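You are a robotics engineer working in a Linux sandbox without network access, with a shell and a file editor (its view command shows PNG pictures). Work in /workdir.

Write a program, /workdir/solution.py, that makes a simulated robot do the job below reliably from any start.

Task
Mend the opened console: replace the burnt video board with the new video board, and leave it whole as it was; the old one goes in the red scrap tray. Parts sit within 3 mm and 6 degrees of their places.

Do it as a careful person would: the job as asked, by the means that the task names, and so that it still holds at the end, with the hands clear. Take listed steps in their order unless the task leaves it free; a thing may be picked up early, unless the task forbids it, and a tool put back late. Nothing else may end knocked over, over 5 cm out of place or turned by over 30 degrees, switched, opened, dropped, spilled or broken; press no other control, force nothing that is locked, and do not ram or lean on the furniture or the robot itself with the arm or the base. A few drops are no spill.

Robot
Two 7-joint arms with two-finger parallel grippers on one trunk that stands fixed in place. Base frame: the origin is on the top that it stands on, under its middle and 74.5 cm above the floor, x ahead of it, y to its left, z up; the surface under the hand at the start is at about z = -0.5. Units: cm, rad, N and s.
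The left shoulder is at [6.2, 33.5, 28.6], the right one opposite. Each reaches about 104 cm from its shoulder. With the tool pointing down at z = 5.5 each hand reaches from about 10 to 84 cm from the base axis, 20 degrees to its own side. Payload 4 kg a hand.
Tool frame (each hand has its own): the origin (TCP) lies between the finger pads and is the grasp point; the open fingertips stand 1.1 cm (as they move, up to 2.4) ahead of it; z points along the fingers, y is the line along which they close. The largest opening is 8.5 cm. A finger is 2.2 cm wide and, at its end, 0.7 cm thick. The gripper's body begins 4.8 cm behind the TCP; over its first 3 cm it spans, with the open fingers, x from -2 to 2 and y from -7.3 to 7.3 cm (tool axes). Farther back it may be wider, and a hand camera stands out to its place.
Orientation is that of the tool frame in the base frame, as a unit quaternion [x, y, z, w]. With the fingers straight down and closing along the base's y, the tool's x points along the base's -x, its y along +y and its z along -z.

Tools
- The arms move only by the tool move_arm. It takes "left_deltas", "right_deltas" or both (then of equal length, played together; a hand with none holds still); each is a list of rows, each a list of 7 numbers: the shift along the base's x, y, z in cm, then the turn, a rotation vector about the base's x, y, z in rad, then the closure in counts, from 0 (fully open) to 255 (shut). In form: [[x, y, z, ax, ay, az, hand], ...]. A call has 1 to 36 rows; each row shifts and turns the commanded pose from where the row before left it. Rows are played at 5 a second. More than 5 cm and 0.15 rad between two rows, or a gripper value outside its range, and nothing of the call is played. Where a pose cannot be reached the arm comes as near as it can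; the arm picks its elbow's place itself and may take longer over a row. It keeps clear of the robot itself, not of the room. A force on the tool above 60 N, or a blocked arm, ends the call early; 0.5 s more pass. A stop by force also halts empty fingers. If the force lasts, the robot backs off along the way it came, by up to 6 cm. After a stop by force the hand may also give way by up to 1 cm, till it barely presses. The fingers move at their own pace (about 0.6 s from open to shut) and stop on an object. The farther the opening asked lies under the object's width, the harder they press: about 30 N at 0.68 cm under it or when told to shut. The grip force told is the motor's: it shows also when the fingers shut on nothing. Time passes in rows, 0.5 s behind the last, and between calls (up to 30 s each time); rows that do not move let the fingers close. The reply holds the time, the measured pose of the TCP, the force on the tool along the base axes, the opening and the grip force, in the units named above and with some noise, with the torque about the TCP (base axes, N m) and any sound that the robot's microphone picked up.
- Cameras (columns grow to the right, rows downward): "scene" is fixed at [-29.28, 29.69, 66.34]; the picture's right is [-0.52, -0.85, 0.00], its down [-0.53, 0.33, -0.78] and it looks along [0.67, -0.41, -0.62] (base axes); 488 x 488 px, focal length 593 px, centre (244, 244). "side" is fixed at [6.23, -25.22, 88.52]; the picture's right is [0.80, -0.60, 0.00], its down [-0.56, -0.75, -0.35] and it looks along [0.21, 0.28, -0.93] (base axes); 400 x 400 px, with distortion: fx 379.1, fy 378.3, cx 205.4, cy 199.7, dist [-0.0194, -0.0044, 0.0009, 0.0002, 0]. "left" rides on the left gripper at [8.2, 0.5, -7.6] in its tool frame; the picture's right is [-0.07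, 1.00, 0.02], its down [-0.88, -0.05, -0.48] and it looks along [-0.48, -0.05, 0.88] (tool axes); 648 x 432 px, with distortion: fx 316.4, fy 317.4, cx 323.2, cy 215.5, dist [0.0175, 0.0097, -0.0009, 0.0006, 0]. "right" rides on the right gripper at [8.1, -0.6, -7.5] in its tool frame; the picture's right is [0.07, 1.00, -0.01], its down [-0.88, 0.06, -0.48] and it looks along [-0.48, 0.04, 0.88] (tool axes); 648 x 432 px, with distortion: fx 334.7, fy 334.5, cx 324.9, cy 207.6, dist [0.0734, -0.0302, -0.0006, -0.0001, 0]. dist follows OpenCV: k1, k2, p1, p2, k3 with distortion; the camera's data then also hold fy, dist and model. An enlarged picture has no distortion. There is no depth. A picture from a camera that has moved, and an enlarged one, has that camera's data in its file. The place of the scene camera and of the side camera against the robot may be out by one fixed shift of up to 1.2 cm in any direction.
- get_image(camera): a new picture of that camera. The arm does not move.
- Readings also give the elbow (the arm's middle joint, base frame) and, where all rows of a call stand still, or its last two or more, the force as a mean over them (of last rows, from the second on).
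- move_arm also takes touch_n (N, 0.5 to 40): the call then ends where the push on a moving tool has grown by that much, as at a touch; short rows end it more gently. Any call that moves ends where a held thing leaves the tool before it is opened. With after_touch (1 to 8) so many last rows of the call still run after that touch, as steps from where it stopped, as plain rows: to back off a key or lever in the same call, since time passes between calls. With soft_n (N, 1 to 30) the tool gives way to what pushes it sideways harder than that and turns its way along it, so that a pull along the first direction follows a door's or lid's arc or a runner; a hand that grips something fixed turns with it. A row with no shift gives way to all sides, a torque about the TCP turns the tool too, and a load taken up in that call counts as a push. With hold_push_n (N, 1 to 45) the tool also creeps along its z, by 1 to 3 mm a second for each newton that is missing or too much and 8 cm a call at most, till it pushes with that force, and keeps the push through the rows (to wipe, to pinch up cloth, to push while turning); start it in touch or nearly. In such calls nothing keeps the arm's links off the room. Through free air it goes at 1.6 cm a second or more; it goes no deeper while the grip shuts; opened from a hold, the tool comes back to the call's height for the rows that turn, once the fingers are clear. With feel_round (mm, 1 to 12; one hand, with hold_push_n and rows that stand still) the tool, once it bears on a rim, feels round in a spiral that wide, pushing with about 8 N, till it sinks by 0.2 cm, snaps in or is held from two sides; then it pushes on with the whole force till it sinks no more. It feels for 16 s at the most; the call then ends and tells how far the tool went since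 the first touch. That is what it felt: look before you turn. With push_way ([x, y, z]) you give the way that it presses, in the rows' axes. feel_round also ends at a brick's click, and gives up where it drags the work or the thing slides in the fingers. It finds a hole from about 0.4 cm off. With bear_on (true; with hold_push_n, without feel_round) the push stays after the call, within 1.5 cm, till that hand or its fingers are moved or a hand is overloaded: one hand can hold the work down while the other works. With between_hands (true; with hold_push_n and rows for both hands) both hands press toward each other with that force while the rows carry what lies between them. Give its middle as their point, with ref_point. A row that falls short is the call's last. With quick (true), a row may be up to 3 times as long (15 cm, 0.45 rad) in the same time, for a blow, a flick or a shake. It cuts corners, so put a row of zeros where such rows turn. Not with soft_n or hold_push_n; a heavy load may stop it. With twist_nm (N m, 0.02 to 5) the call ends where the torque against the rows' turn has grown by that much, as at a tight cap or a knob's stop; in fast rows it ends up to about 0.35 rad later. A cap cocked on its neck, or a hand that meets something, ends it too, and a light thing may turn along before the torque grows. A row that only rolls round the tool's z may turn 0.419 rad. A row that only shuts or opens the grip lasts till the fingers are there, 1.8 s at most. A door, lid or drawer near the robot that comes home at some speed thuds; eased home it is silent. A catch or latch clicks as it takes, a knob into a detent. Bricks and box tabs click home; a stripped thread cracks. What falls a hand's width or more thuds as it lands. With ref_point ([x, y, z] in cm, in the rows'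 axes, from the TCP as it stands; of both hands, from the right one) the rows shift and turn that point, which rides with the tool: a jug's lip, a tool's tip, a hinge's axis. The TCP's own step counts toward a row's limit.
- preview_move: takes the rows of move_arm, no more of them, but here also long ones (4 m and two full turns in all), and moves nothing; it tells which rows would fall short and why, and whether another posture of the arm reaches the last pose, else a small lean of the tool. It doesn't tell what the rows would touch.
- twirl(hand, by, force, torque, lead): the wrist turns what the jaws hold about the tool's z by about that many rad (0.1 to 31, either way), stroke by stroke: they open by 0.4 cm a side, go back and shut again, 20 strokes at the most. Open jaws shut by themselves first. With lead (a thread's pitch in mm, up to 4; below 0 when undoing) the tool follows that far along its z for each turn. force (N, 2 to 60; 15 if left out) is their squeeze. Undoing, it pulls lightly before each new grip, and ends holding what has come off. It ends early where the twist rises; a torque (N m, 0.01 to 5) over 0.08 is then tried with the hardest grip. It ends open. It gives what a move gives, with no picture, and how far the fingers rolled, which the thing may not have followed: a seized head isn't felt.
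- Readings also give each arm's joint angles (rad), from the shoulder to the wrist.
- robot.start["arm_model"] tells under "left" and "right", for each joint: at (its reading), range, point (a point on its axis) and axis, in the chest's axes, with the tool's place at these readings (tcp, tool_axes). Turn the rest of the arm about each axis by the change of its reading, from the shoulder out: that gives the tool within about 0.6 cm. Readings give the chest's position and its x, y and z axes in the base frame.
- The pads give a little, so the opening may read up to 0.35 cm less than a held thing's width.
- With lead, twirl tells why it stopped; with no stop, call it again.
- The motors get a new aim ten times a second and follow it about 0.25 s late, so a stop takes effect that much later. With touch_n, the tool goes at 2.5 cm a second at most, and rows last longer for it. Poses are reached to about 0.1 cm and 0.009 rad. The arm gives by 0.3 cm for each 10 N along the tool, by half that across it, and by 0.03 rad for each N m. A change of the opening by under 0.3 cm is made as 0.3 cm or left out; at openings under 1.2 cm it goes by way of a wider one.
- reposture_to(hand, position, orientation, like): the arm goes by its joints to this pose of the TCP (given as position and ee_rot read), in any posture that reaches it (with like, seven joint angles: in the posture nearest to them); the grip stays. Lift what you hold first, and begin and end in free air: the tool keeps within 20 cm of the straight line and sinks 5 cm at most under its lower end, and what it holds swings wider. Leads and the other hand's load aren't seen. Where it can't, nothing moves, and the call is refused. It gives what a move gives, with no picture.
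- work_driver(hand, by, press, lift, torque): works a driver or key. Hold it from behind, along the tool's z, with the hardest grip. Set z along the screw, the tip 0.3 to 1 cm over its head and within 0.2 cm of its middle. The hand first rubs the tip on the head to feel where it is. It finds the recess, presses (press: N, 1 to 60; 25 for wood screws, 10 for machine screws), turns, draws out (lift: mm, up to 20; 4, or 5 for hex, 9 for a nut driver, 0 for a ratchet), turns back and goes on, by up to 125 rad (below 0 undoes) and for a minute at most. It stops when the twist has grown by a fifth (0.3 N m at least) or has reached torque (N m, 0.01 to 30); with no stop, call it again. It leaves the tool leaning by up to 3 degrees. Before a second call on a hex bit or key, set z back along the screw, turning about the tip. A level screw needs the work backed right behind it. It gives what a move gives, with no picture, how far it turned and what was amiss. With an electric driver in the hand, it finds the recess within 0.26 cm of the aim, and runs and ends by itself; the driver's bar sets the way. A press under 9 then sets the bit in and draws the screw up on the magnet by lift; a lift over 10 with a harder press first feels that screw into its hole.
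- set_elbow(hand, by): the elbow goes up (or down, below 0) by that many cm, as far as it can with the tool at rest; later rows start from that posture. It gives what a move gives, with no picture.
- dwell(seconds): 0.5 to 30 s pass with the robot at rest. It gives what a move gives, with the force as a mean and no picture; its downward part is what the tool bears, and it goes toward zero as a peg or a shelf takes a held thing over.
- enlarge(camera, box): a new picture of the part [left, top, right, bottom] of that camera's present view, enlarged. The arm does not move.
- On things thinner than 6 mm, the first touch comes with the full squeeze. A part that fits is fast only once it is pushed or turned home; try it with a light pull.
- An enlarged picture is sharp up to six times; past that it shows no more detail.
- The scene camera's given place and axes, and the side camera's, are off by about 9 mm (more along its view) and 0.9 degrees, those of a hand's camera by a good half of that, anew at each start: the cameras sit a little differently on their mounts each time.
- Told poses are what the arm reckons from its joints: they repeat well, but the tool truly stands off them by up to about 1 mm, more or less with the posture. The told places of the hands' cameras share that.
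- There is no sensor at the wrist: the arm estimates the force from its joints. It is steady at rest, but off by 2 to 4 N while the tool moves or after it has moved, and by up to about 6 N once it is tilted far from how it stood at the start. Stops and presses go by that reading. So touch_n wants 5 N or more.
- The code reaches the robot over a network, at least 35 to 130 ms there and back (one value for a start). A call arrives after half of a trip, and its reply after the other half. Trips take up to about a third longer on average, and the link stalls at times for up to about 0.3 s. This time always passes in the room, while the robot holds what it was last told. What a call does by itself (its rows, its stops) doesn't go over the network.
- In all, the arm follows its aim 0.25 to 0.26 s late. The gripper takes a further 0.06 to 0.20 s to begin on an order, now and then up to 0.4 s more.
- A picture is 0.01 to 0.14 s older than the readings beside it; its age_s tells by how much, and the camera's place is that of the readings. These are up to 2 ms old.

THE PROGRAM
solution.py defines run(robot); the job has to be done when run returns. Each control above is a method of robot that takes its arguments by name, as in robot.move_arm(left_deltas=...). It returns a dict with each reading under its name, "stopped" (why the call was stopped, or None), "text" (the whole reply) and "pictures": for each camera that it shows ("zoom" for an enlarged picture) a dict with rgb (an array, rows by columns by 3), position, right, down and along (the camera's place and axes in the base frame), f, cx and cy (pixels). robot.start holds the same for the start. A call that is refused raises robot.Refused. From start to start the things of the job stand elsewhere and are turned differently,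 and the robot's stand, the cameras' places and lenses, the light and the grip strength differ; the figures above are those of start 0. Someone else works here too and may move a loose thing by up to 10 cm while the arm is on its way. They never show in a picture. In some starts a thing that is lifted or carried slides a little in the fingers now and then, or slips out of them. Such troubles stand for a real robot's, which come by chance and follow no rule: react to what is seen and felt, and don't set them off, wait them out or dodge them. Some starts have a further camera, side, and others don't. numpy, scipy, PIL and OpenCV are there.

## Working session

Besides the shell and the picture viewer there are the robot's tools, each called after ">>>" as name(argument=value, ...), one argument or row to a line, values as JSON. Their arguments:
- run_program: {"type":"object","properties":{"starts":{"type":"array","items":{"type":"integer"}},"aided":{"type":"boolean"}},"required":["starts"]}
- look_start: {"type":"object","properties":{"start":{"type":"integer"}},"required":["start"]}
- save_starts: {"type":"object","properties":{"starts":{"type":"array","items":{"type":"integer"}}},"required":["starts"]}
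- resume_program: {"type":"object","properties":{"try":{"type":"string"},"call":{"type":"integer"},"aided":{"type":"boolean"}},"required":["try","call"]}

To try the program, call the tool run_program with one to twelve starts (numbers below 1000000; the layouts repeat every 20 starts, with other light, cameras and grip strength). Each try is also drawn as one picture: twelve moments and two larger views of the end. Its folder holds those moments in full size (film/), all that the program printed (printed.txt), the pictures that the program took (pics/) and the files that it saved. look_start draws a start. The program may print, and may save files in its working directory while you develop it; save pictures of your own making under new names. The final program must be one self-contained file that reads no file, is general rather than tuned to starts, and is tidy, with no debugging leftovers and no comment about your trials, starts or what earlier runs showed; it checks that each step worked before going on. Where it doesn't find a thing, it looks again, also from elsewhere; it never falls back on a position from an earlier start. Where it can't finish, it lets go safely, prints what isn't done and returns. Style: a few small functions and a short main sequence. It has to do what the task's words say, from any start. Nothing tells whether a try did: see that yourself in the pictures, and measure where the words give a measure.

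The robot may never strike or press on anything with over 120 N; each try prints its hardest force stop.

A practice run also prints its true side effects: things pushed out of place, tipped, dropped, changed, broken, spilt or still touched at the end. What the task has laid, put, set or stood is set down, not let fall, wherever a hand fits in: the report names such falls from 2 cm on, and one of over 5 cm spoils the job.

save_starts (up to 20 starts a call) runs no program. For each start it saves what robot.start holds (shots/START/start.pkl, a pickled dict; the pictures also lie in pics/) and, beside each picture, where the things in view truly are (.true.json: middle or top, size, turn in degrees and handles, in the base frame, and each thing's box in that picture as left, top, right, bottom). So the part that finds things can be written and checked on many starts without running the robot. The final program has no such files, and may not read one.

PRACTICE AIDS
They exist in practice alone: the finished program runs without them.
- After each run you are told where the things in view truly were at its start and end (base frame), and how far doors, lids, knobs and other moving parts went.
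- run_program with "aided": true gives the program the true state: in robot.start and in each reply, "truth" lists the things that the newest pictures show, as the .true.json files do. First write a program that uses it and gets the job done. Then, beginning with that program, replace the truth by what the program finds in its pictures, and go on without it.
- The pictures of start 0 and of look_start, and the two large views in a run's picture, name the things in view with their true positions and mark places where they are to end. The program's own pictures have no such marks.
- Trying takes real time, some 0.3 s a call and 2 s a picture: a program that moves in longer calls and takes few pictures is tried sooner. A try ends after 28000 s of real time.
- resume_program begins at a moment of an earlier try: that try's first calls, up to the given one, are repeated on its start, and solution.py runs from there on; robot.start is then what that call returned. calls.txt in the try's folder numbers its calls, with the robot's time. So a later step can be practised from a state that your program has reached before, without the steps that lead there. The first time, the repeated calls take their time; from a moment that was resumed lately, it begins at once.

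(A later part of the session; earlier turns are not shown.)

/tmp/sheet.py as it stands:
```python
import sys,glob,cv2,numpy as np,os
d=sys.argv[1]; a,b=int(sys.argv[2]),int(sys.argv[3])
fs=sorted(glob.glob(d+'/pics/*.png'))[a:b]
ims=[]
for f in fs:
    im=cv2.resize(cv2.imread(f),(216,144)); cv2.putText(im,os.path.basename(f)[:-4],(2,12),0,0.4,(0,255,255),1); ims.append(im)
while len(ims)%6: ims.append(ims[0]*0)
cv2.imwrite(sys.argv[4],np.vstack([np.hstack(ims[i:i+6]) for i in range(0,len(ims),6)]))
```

View /tmp/s401.png

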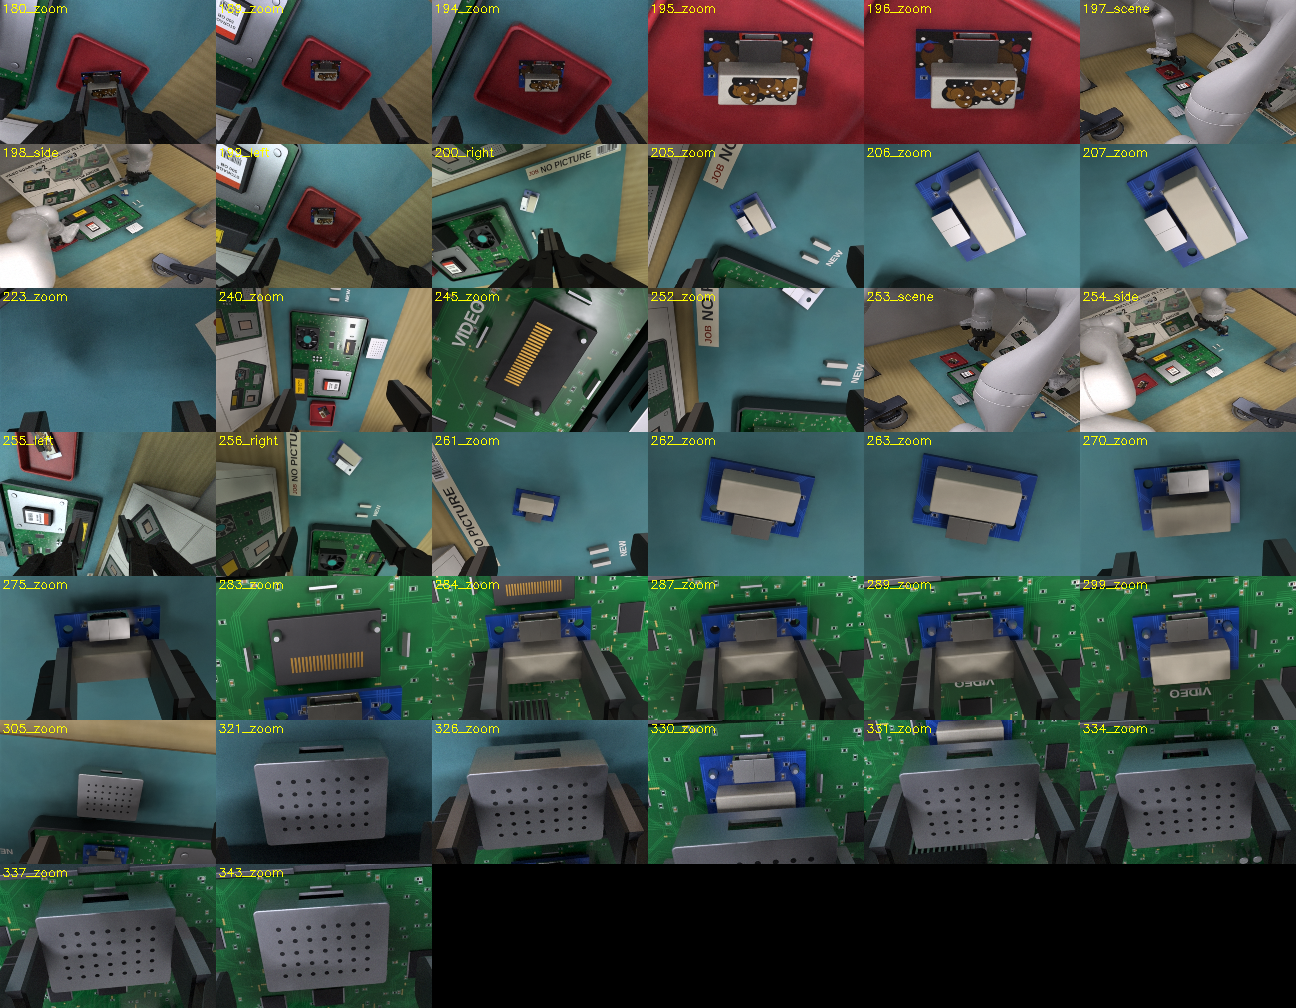

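View /tmp/s404.png

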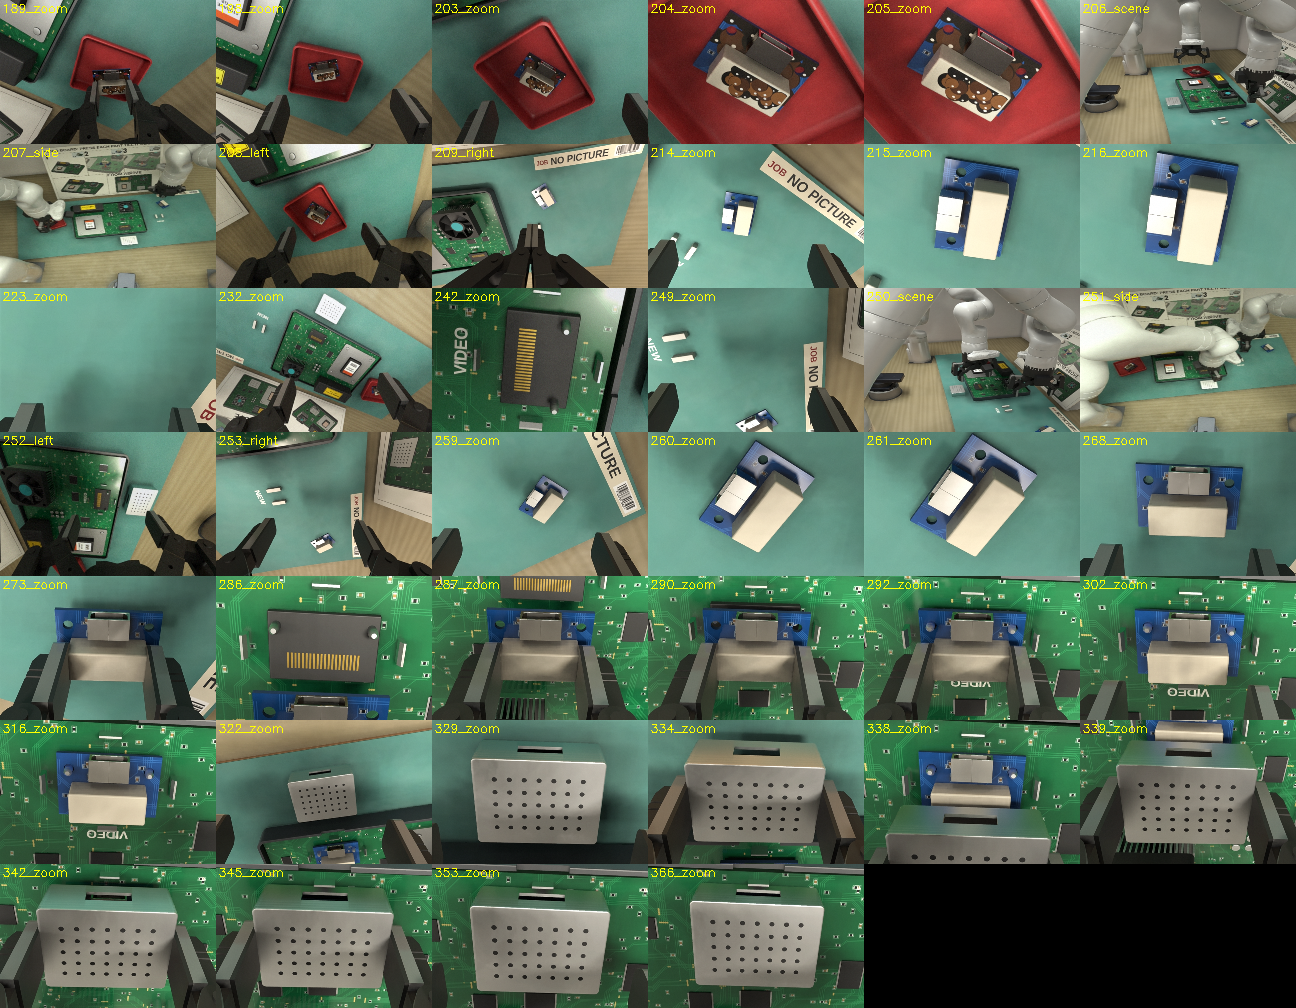

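>>> run_program(
  starts=[408,409,410,412,413,415,416,417,7531,86425,123454,999998],
)

```text
start 408: the program ran to its end; ended at 510 s after 388 calls; force stops 0; side effects: none; picture: runs/051_start408/film.png
truly, at the start (base frame, cm): new video board middle [44.0, -24.8, 1.2], turned -39.0 degrees; steel shield can middle [32.4, -9.2, 3.1], turned -101.0 degrees; red scrap tray top [37.8, 17.0, 0.9], turned 73.0 degrees; red scrap tray middle [37.8, 17.0, 1.7], turned -107.0 degrees; opened console middle [38.6, -5.6, 2.8], turned -101.0 degrees; video board leaflet middle [64.6, -5.5, 13.0], turned -87.0 degrees; teal job board middle [37.4, -7.0, 0.5], turned -87.0 degrees
truly, at the end (base frame, cm): new video board middle [32.4, -9.2, 3.1], turned -101.0 degrees; steel shield can middle [32.4, -9.2, 3.1], turned -101.0 degrees; burnt video board middle [37.2, 16.9, 1.6], turned -72.0 degrees; red scrap tray top [37.8, 17.0, 0.9], turned 73.0 degrees; opened console middle [38.6, -5.6, 2.8], turned -101.0 degrees; teal job board middle [37.4, -7.0, 0.5], turned -87.0 degrees; red scrap tray middle [37.8, 17.0, 1.7], turned -107.0 degrees; video board leaflet middle [64.6, -5.5, 13.0], turned -87.0 degrees
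Trouble: the burnt board has slipped.
Trouble: the new board has slipped.
The console is mended.

start 409: the program ran to its end; ended at 390 s after 284 calls; force stops 0; side effects: none; picture: runs/051_start409/film.png
truly, at the start (base frame, cm): new video board middle [41.1, -23.7, 0.9], turned 121.0 degrees; steel shield can middle [25.9, -9.1, 3.0], turned -74.0 degrees; red scrap tray top [25.5, 19.8, 0.5], turned 39.0 degrees; video board leaflet middle [57.3, -0.2, 12.6], turned -80.0 degrees; red scrap tray middle [25.5, 19.8, 1.4], turned -141.0 degrees; opened console middle [30.2, -2.5, 2.7], turned -74.0 degrees; teal job board middle [30.5, -5.0, 0.1], turned -80.0 degrees
truly, at the end (base frame, cm): steel shield can middle [25.9, -9.1, 3.0], turned -74.0 degrees; burnt video board middle [24.7, 19.3, 1.3], turned -51.0 degrees; red scrap tray top [25.5, 19.8, 0.5], turned 39.0 degrees; opened console middle [30.2, -2.5, 2.7], turned -74.0 degrees; teal job board middle [30.5, -4.9, 0.1], turned -80.0 degrees; red scrap tray middle [25.5, 19.8, 1.4], turned -141.0 degrees; video board leaflet middle [57.3, -0.2, 12.6], turned -80.0 degrees
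The console is mended.

start 410: the program ran to its end; ended at 388 s after 284 calls; force stops 0; side effects: none; picture: runs/051_start410/film.png
truly, at the start (base frame, cm): new video board middle [45.0, -9.5, 1.4], turned -89.0 degrees; steel shield can middle [33.4, -1.4, 3.4], turned -75.0 degrees; red scrap tray top [34.3, 26.9, 1.0], turned -100.0 degrees; red scrap tray middle [34.3, 26.9, 1.8], turned 80.0 degrees; opened console middle [37.6, 4.9, 3.1], turned -75.0 degrees; teal job board middle [35.1, 2.0, 0.7], turned -82.0 degrees; video board leaflet middle [62.1, 5.9, 13.1], turned -82.0 degrees
truly, at the end (base frame, cm): new video board middle [33.4, -1.4, 3.4], turned -75.0 degrees; steel shield can middle [33.4, -1.4, 3.4], turned -75.0 degrees; burnt video board middle [33.9, 26.5, 1.7], turned -42.0 degrees; red scrap tray top [34.3, 26.9, 1.0], turned -100.0 degrees; teal job board middle [35.1, 2.0, 0.7], turned -82.0 degrees; opened console middle [37.7, 5.0, 3.1], turned -75.0 degrees; video board leaflet middle [62.1, 5.9, 13.1], turned -82.0 degrees; red scrap tray middle [34.3, 26.9, 1.8], turned 80.0 degrees
The console is mended.

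start 412: the program ran to its end; ended at 418 s after 330 calls; force stops 0; side effects: none; picture: runs/051_start412/film.png
truly, at the start (base frame, cm): new video board middle [40.4, -25.2, 1.3], turned -83.0 degrees; steel shield can middle [28.6, -8.2, 3.5], turned -79.0 degrees; red scrap tray top [30.6, 19.3, 1.0], turned -68.0 degrees; video board leaflet middle [59.2, 0.0, 13.0], turned -79.0 degrees; opened console middle [33.7, -1.8, 3.2], turned -79.0 degrees; red scrap tray middle [30.6, 19.3, 1.8], turned 112.0 degrees; teal job board middle [32.4, -5.0, 0.5], turned -79.0 degrees
truly, at the end (base frame, cm): new video board middle [28.6, -8.2, 3.4], turned -79.0 degrees; steel shield can middle [28.6, -8.2, 3.5], turned -79.0 degrees; burnt video board middle [30.3, 18.7, 1.7], turned -44.0 degrees; red scrap tray top [30.6, 19.3, 1.0], turned -68.0 degrees; teal job board middle [32.5, -5.0, 0.5], turned -79.0 degrees; opened console middle [33.8, -1.8, 3.2], turned -79.0 degrees; red scrap tray middle [30.6, 19.3, 1.8], turned 112.0 degrees; video board leaflet middle [59.2, 0.0, 13.0], turned -79.0 degrees
Trouble: the new board is not where it was expected.
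The console is mended.

start 413: the program ran to its end; ended at 392 s after 301 calls; force stops 0; side effects: none; picture: runs/051_start413/film.png
truly, at the start (base frame, cm): new video board middle [37.8, -21.4, 0.8], turned 124.0 degrees; steel shield can middle [29.1, -9.0, 2.9], turned -88.0 degrees; red scrap tray top [32.3, 17.1, 0.5], turned -163.0 degrees; video board leaflet middle [58.9, -7.3, 12.6], turned -89.0 degrees; red scrap tray middle [32.3, 17.1, 1.3], turned 17.0 degrees; opened console middle [34.8, -3.8, 2.6], turned -88.0 degrees; teal job board middle [31.6, -8.0, 0.1], turned -89.0 degrees
truly, at the end (base frame, cm): new video board middle [29.1, -9.0, 2.9], turned -88.0 degrees; steel shield can middle [29.1, -9.0, 2.9], turned -89.0 degrees; burnt video board middle [31.9, 16.8, 1.2], turned -61.0 degrees; red scrap tray top [32.3, 17.1, 0.5], turned -163.0 degrees; teal job board middle [31.6, -8.0, 0.1], turned -89.0 degrees; opened console middle [34.9, -3.7, 2.6], turned -88.0 degrees; video board leaflet middle [58.9, -7.3, 12.6], turned -89.0 degrees; red scrap tray middle [32.3, 17.1, 1.3], turned 17.0 degrees
The console is mended.

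start 415: the program ran to its end; ended at 339 s after 259 calls; force stops 0; side effects: none; picture: runs/051_start415/film.png
truly, at the start (base frame, cm): new video board middle [37.0, -16.0, 1.6], turned -3.0 degrees; steel shield can middle [28.1, -1.5, 3.3], turned -88.0 degrees; red scrap tray top [34.6, 25.4, 0.8], turned -82.0 degrees; red scrap tray middle [34.6, 25.4, 1.6], turned 98.0 degrees; video board leaflet middle [59.4, 2.0, 12.9], turned -88.0 degrees; opened console middle [34.0, 4.0, 3.0], turned -88.0 degrees; teal job board middle [32.1, 1.1, 0.4], turned -88.0 degrees
truly, at the end (base frame, cm): new video board middle [28.1, -1.4, 3.3], turned -88.0 degrees; steel shield can middle [28.1, -1.4, 3.3], turned -88.0 degrees; burnt video board middle [34.0, 24.9, 1.5], turned -45.0 degrees; red scrap tray top [34.6, 25.4, 0.8], turned -82.0 degrees; red scrap tray middle [34.6, 25.4, 1.6], turned 98.0 degrees; teal job board middle [32.2, 1.1, 0.4], turned -88.0 degrees; opened console middle [34.0, 4.0, 3.0], turned -88.0 degrees; video board leaflet middle [59.4, 2.0, 12.9], turned -88.0 degrees
The console is mended.

start 416: the program ran to its end; ended at 435 s after 335 calls; force stops 0; side effects: none; picture: runs/051_start416/film.png
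truly, at the start (base frame, cm): new video board middle [42.1, -23.2, 1.4], turned 35.0 degrees; steel shield can middle [30.9, -5.6, 3.4], turned -102.0 degrees; red scrap tray top [38.9, 20.0, 1.1], turned 165.0 degrees; video board leaflet middle [63.3, -8.8, 13.3], turned -96.0 degrees; red scrap tray middle [38.9, 20.0, 1.9], turned -15.0 degrees; opened console middle [37.3, -2.1, 3.1], turned -102.0 degrees; teal job board middle [36.2, -6.0, 0.8], turned -96.0 degrees
truly, at the end (base frame, cm): new video board middle [31.0, -5.6, 3.3], turned -102.0 degrees; steel shield can middle [31.0, -5.6, 3.4], turned -102.0 degrees; burnt video board middle [38.3, 19.8, 1.8], turned -67.0 degrees; red scrap tray top [38.9, 20.1, 1.1], turned 165.0 degrees; opened console middle [37.4, -2.1, 3.1], turned -102.0 degrees; teal job board middle [36.2, -6.0, 0.8], turned -96.0 degrees; red scrap tray middle [38.9, 20.1, 1.9], turned -15.0 degrees; video board leaflet middle [63.3, -8.8, 13.3], turned -96.0 degrees
Trouble: the views of the shield can disagree.
The console is mended.

start 417: the program ran to its end; ended at 412 s after 321 calls; force stops 0; side effects: none; picture: runs/051_start417/film.png
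truly, at the start (base frame, cm): new video board middle [37.4, -20.0, 0.9], turned -50.0 degrees; steel shield can middle [32.9, -6.9, 2.8], turned -96.0 degrees; red scrap tray top [40.7, 20.0, 0.6], turned 171.0 degrees; red scrap tray middle [40.7, 20.0, 1.4], turned -9.0 degrees; opened console middle [38.8, -2.8, 2.5], turned -96.0 degrees; video board leaflet middle [63.9, -10.1, 12.7], turned -98.0 degrees; teal job board middle [36.6, -6.9, 0.2], turned -97.0 degrees
truly, at the end (base frame, cm): new video board middle [32.9, -6.9, 2.8], turned -97.0 degrees; steel shield can middle [32.9, -6.9, 2.8], turned -97.0 degrees; burnt video board middle [39.7, 20.3, 1.3], turned -96.0 degrees; red scrap tray top [40.7, 20.0, 0.6], turned 171.0 degrees; opened console middle [38.9, -2.8, 2.5], turned -96.0 degrees; teal job board middle [36.6, -6.8, 0.2], turned -97.0 degrees; video board leaflet middle [63.9, -10.1, 12.7], turned -98.0 degrees; red scrap tray middle [40.7, 20.0, 1.4], turned -9.0 degrees
Trouble: the burnt board has slipped.
The console is mended.

start 7531: the program ran to its end; ended at 432 s after 317 calls; force stops 0; side effects: none; picture: runs/051_start7531/film.png
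truly, at the start (base frame, cm): new video board middle [35.3, 1.8, 2.2], turned -54.0 degrees; steel shield can middle [47.5, 8.3, 3.5], turned -164.0 degrees; red scrap tray top [73.6, 10.2, 1.1], turned -165.0 degrees; video board leaflet middle [57.2, -20.3, 13.1], turned -165.0 degrees; opened console middle [54.3, 4.0, 3.2], turned -164.0 degrees; teal job board middle [50.3, 6.1, 0.6], turned -165.0 degrees; red scrap tray middle [73.6, 10.2, 1.9], turned 15.0 degrees
truly, at the end (base frame, cm): new video board middle [47.7, 8.5, 3.5], turned -164.0 degrees; steel shield can middle [47.7, 8.5, 3.5], turned -163.0 degrees; burnt video board middle [73.4, 11.0, 1.8], turned -154.0 degrees; red scrap tray top [73.7, 10.3, 1.1], turned -165.0 degrees; teal job board middle [50.4, 6.2, 0.6], turned -165.0 degrees; opened console middle [54.5, 4.1, 3.2], turned -164.0 degrees; red scrap tray middle [73.7, 10.3, 1.9], turned 15.0 degrees; video board leaflet middle [57.2, -20.3, 13.1], turned -165.0 degrees
Trouble: the shield can is not where it was expected.
The console is mended.

start 86425: the program ran to its end; ended at 453 s after 337 calls; force stops 0; side effects: none; picture: runs/051_start86425/film.png
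truly, at the start (base frame, cm): new video board middle [38.2, -23.8, 2.1], turned -11.0 degrees; steel shield can middle [34.6, -8.5, 3.5], turned -81.0 degrees; red scrap tray top [40.7, 21.0, 1.0], turned -107.0 degrees; red scrap tray middle [40.7, 21.0, 1.7], turned 73.0 degrees; opened console middle [39.8, -2.4, 3.1], turned -81.0 degrees; video board leaflet middle [64.3, -6.1, 13.1], turned -92.0 degrees; teal job board middle [37.0, -5.3, 0.6], turned -92.0 degrees
truly, at the end (base frame, cm): new video board middle [34.6, -8.5, 3.4], turned -82.0 degrees; steel shield can middle [34.6, -8.5, 3.5], turned -81.0 degrees; burnt video board middle [40.2, 20.6, 1.7], turned -49.0 degrees; teal job board middle [37.0, -5.3, 0.6], turned -92.0 degrees; opened console middle [39.8, -2.4, 3.1], turned -81.0 degrees; video board leaflet middle [64.3, -6.1, 13.1], turned -92.0 degrees; red scrap tray middle [40.7, 21.0, 1.7], turned 73.0 degrees
Trouble: the new board is not where it was expected.
The console is mended.

start 123454: the program ran to its end; ended at 366 s after 298 calls; force stops 0; side effects: none; picture: runs/051_start123454/film.png
truly, at the start (base frame, cm): new video board middle [48.2, -22.5, 1.4], turned -65.0 degrees; steel shield can middle [36.7, -10.2, 3.5], turned -60.0 degrees; red scrap tray top [35.3, 18.9, 1.0], turned -137.0 degrees; red scrap tray middle [35.3, 18.9, 1.8], turned 43.0 degrees; video board leaflet middle [63.6, 2.0, 13.2], turned -76.0 degrees; opened console middle [39.3, -2.7, 3.2], turned -60.0 degrees; teal job board middle [37.2, -4.4, 0.7], turned -76.0 degrees
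truly, at the end (base frame, cm): new video board middle [36.7, -10.2, 3.5], turned -60.0 degrees; steel shield can middle [36.7, -10.2, 3.5], turned -60.0 degrees; burnt video board middle [34.7, 18.1, 1.8], turned -27.0 degrees; red scrap tray top [35.3, 18.9, 1.0], turned -137.0 degrees; opened console middle [39.3, -2.7, 3.2], turned -60.0 degrees; teal job board middle [37.2, -4.4, 0.7], turned -76.0 degrees; video board leaflet middle [63.6, 2.0, 13.2], turned -76.0 degrees; red scrap tray middle [35.3, 18.9, 1.8], turned 43.0 degrees
The console is mended.

start 999998: the program ran to its end; ended at 381 s after 272 calls; force stops 0; side effects: none; picture: runs/051_start999998/film.png
truly, at the start (base frame, cm): new video board middle [34.9, 0.6, 1.3], turned 9.0 degrees; steel shield can middle [41.3, 16.6, 3.4], turned -152.0 degrees; red scrap tray top [66.6, 25.1, 1.0], turned 102.0 degrees; video board leaflet middle [59.4, -9.9, 13.1], turned -147.0 degrees; opened console middle [48.4, 13.7, 3.1], turned -152.0 degrees; teal job board middle [43.0, 12.1, 0.6], turned -146.0 degrees; red scrap tray middle [66.6, 25.1, 1.9], turned -78.0 degrees
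truly, at the end (base frame, cm): new video board middle [41.4, 16.7, 3.3], turned -152.0 degrees; steel shield can middle [41.4, 16.7, 3.4], turned -152.0 degrees; burnt video board middle [66.3, 25.4, 1.7], turned -143.0 degrees; red scrap tray top [66.6, 25.1, 1.0], turned 102.0 degrees; opened console middle [48.5, 13.8, 3.1], turned -152.0 degrees; teal job board middle [43.0, 12.1, 0.6], turned -146.0 degrees; video board leaflet middle [59.4, -9.9, 13.1], turned -147.0 degrees; red scrap tray middle [66.6, 25.1, 1.9], turned -78.0 degrees
The console is mended.
```

```bash
cd /workdir && for s in 408 409 412 416 417 7531 86425; do echo $s $(ls runs/051_start$s/pics/*.png | wc -l); done; python /tmp/sheet.py runs/051_start409 -18 999 /tmp/s409.png; python /tmp/sheet.py runs/051_start408 30 90 /tmp/s408.png; python /tmp/sheet.py runs/051_start417 30 54 /tmp/s417.png; cmp solution.py runs/051_start409/solution.py && cmp solution.py runs/050_start400/solution.py && echo same; cat runs/051_start408/printed.txt
```

```text
408 86
409 64
412 76
416 89
417 78
7531 73
86425 74
same
Trouble: the burnt board has slipped.
Trouble: the new board has slipped.
The console is mended.
```

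View /tmp/s409.png

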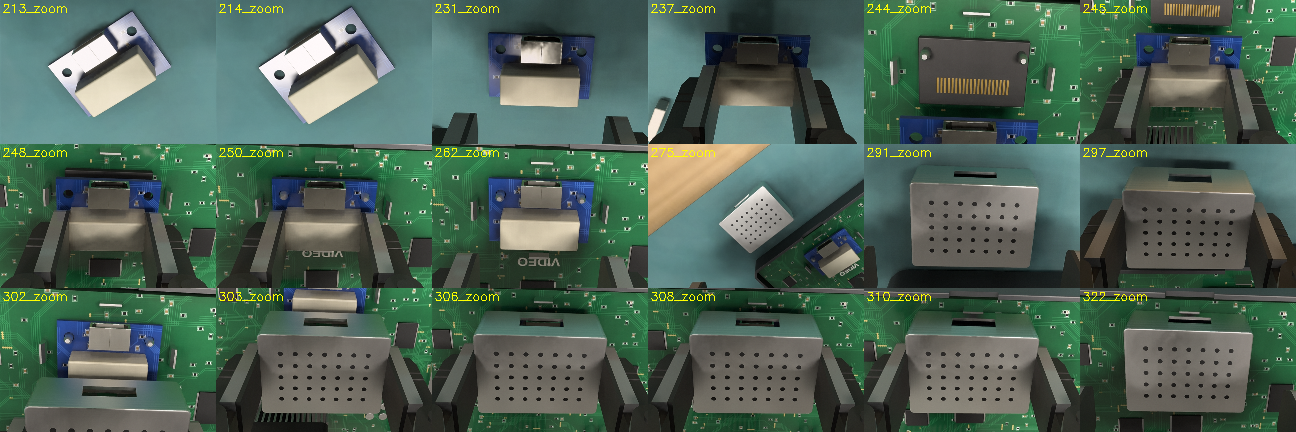

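View /tmp/s408.png

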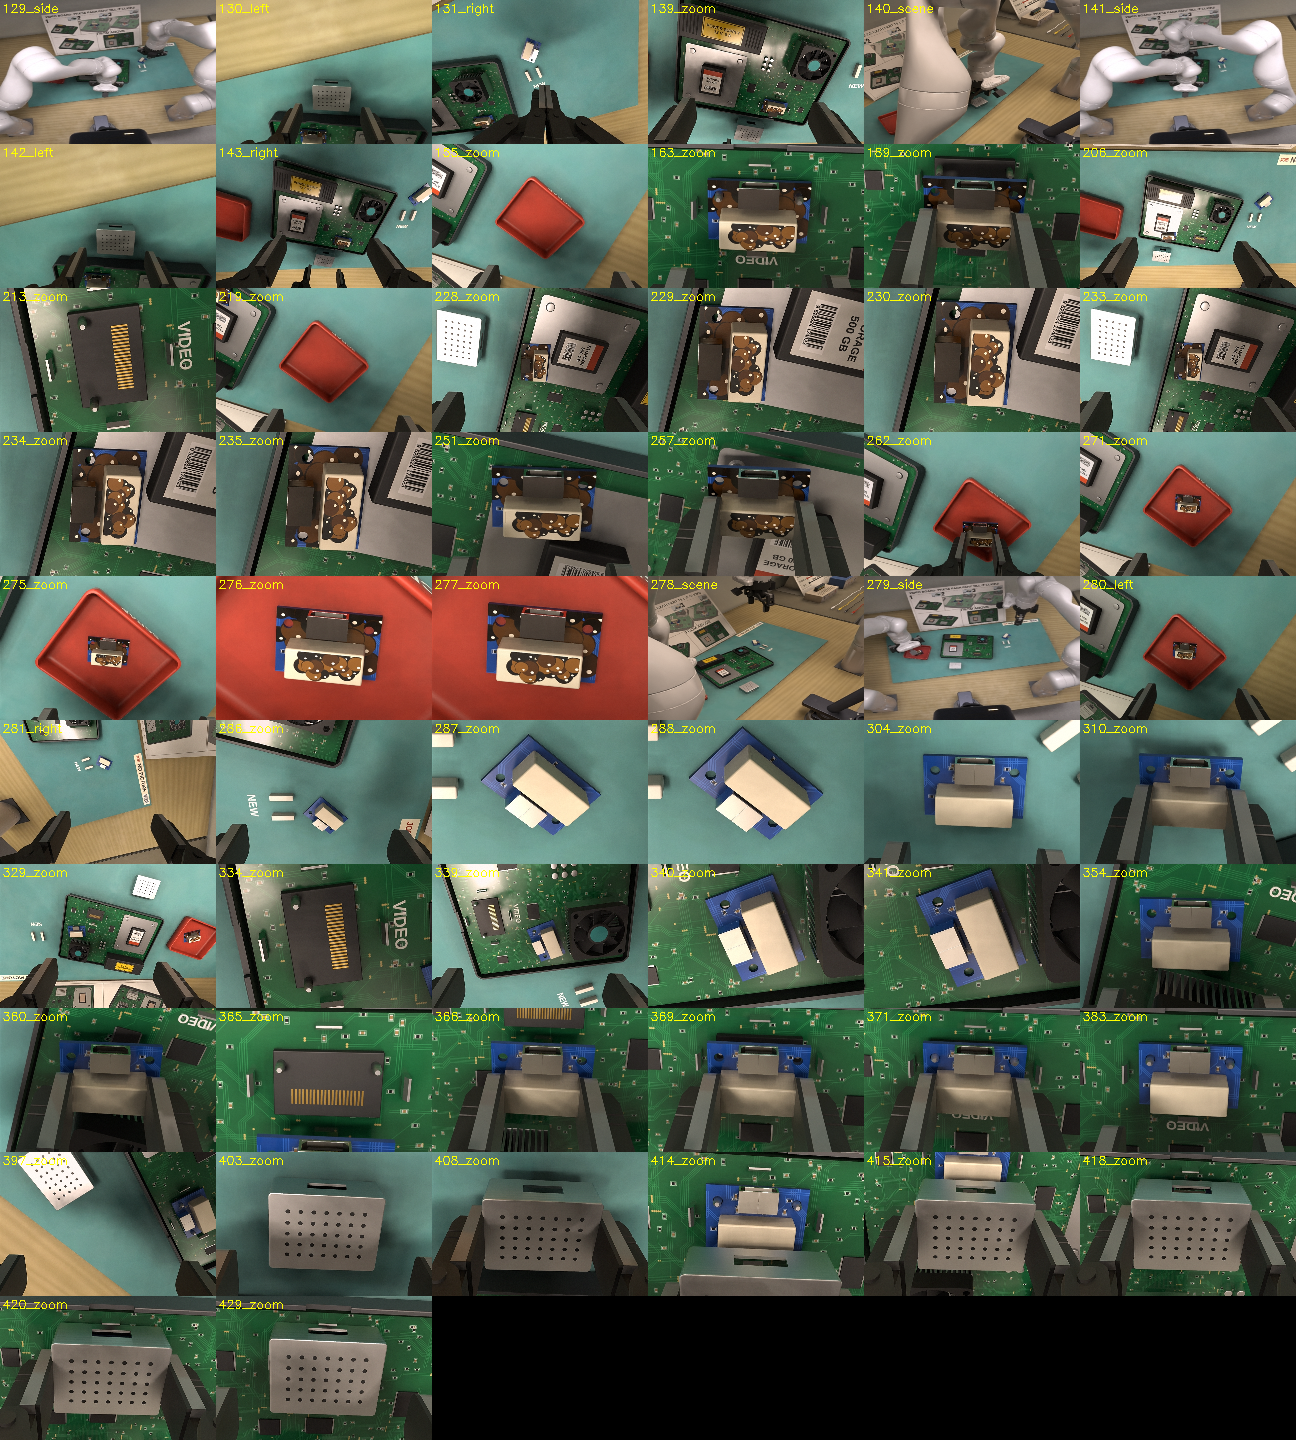

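View /tmp/s417.png

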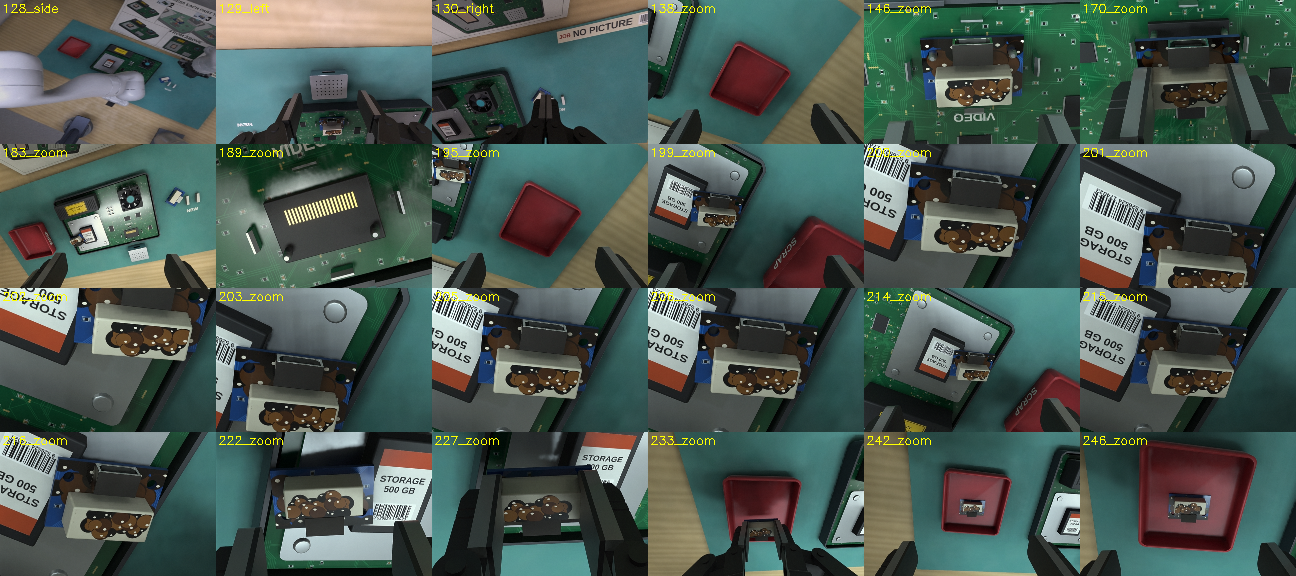

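```bash
cd /workdir && python /tmp/sheet.py runs/051_start7531 4 28 /tmp/a1.png; python /tmp/sheet.py runs/051_start416 4 34 /tmp/a2.png; python /tmp/sheet.py runs/051_start412 44 56 /tmp/a3.png; python /tmp/sheet.py runs/051_start86425 44 56 /tmp/a4.png; python -c "
import cv2,numpy as np
ims=[cv2.imread(f'/tmp/a{i}.png') for i in (1,2,3,4)]
sep=np.full((10,ims[0].shape[1],3),255,np.uint8)
cv2.imwrite('/tmp/a.png',np.vstack(sum([[i,sep] for i in ims],[])))"; grep -n "#" solution.py; grep -n -E "print\(|^import|^from" solution.py; awk 'length>100' solution.py | wc -l
```

```text
29:# ---------------------------------------------------------------- poses
92:# ---------------------------------------------------------------- shapes
206:# ---------------------------------------------------------------- pictures
227:        "green": np.maximum(green, 0.4 * pale),  # glare turns a circuit board pale
282:# ---------------------------------------------------------------- finding things
336:    if "cream" in votes:  # a pale thing has to stand out, or paper and glare would pass for it
478:            result.append((gap - 0.97 * gap.mean(0)).ravel())  # a whole view shares the arm's error
487:# ---------------------------------------------------------------- the things of the job
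627:            if abs(self.pose[2, 3] - ground[2]) < 3.5:  # else it is the can shown on the leaflet
663:# ---------------------------------------------------------------- arms
940:# ---------------------------------------------------------------- the bench
1035:# ---------------------------------------------------------------- looking for things
1154:# ---------------------------------------------------------------- handling parts
1273:            if hand.latched:  # with the elbow swung down and out, the shoulder can pull harder
1391:# ---------------------------------------------------------------- the steps
7:import re
8:from contextlib import contextmanager, suppress
9:from itertools import product
11:import cv2
12:import numpy as np
13:from numpy.linalg import inv, norm
14:from scipy.optimize import least_squares
15:from scipy.spatial import ConvexHull, cKDTree
16:from scipy.spatial.transform import Rotation
1476:            print(f"Trouble: {trouble}.")
1494:    print(f"Not done: {undone}." if undone else "The console is mended.")
0
```

View /tmp/a.png

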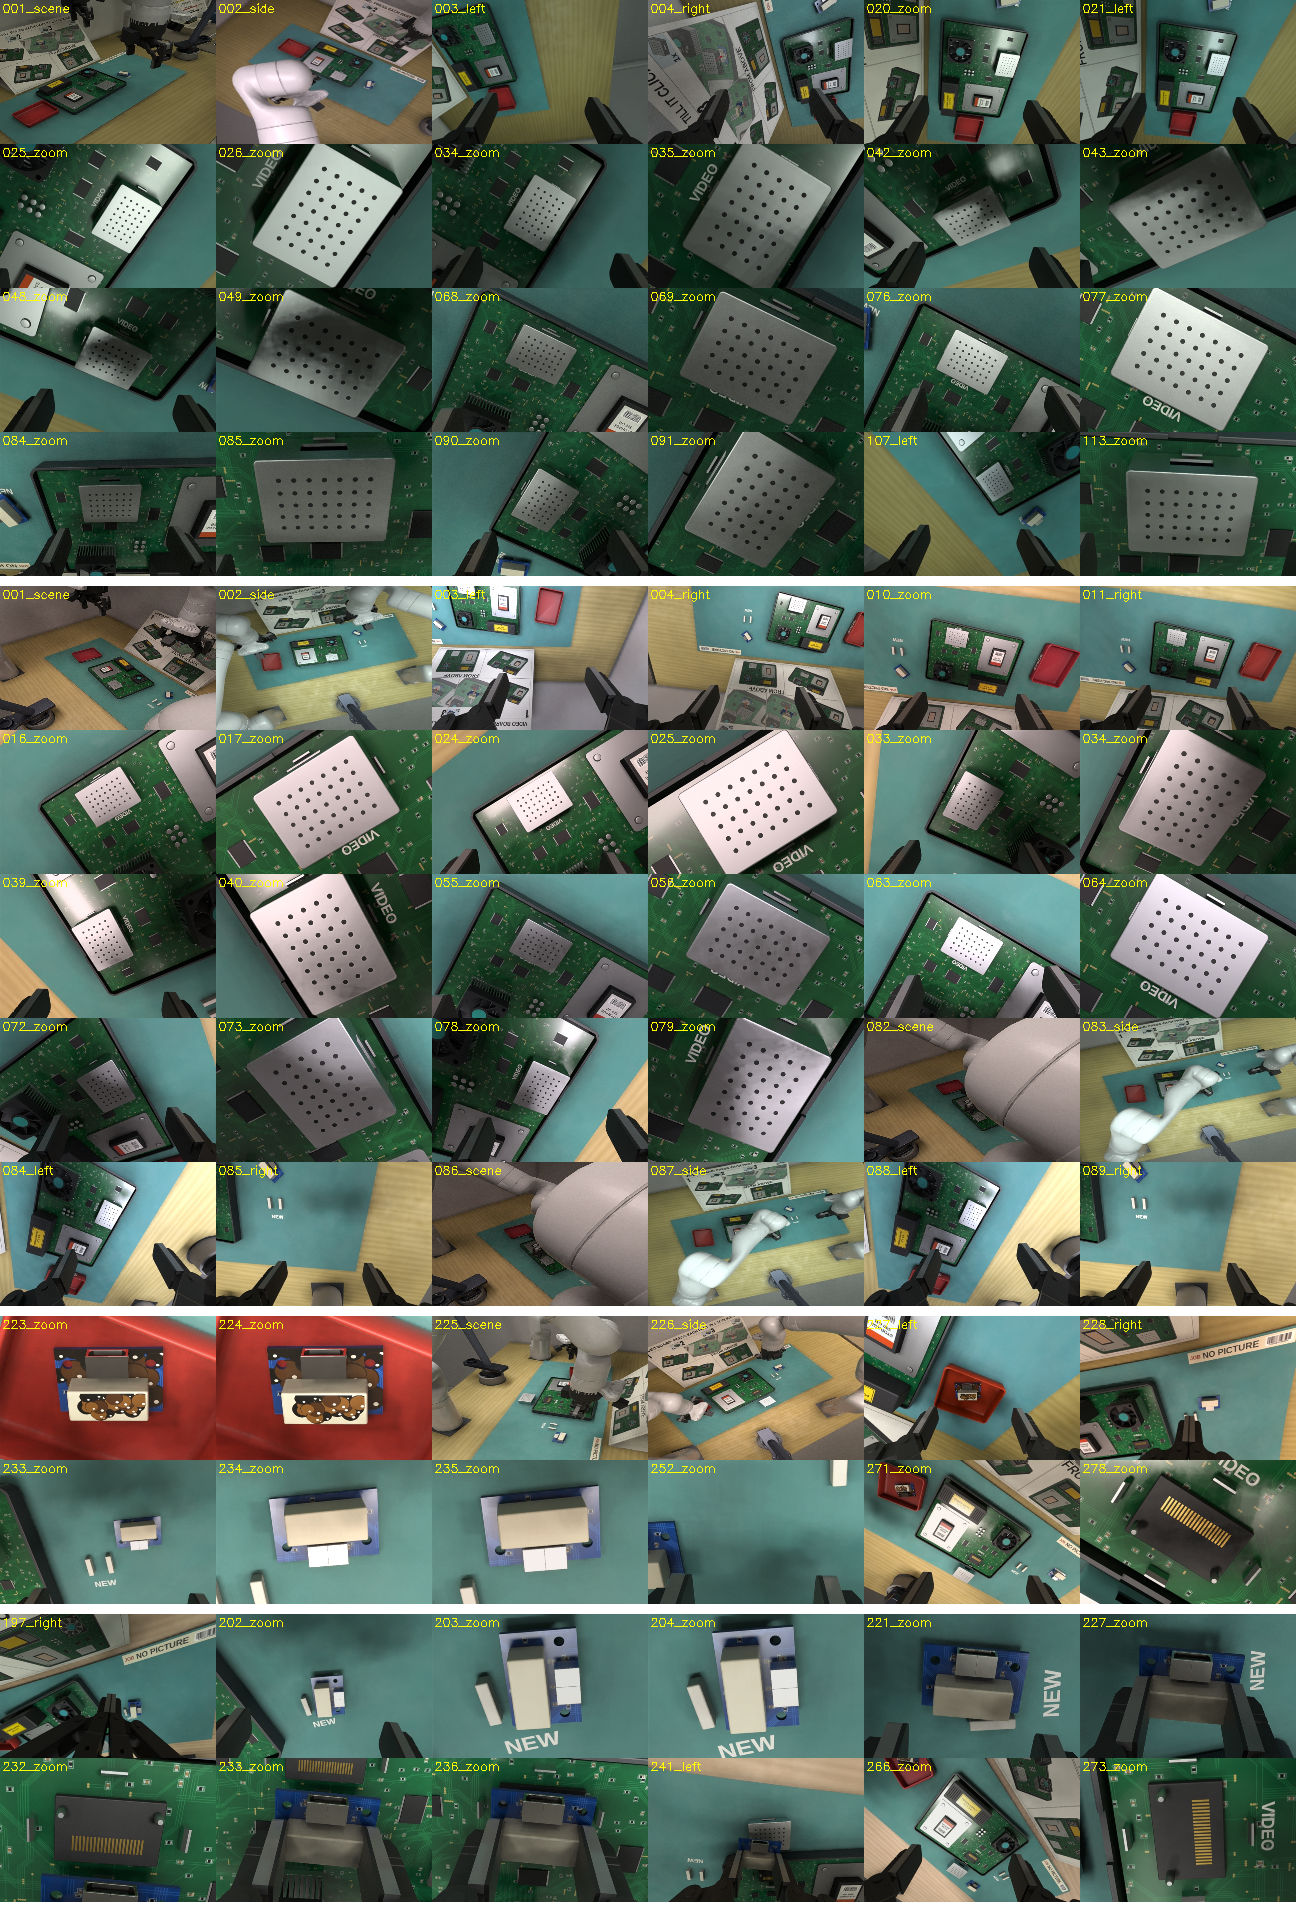

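```bash
cd /workdir && cmp solution.py runs/051_start999998/solution.py && cmp solution.py runs/050_start400/solution.py && echo "solution.py is the file that was tried"; python /tmp/sheet.py runs/051_start7531 49 99 /tmp/a.png; cat runs/05[01]_start*/printed.txt | sort | uniq -c
```

```text
solution.py is the file that was tried
     24 The console is mended.
      2 Trouble: the burnt board has slipped.
      1 Trouble: the new board has slipped.
      4 Trouble: the new board is not where it was expected.
      1 Trouble: the shield can is not where it was expected.
      1 Trouble: the views of the shield can disagree.
```

View /tmp/a.png

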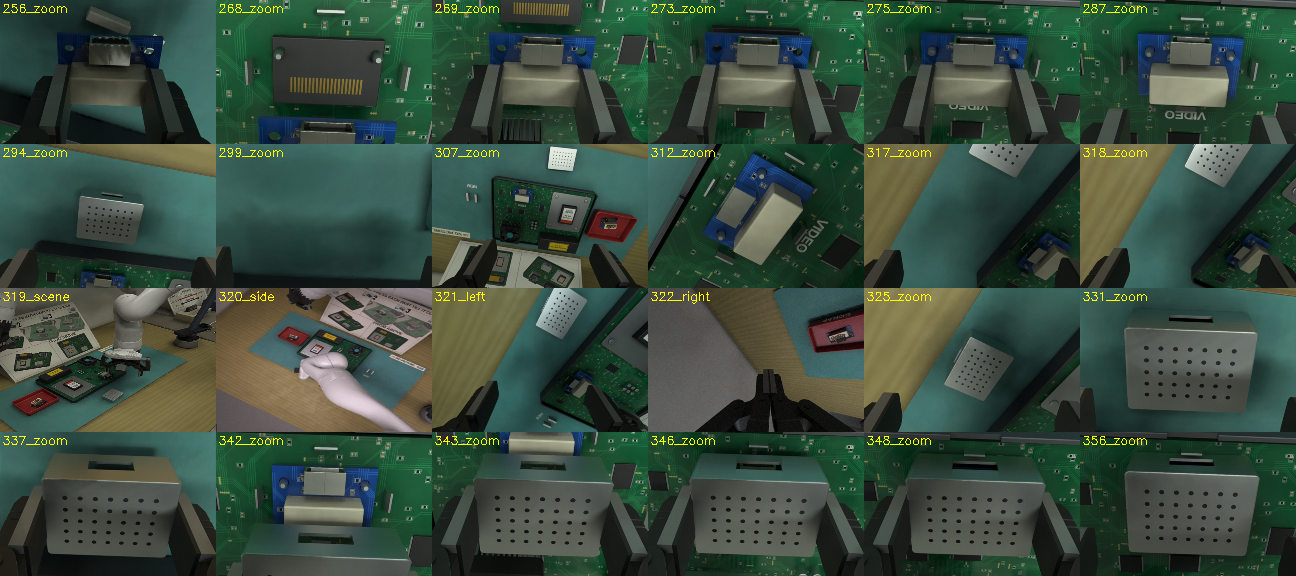

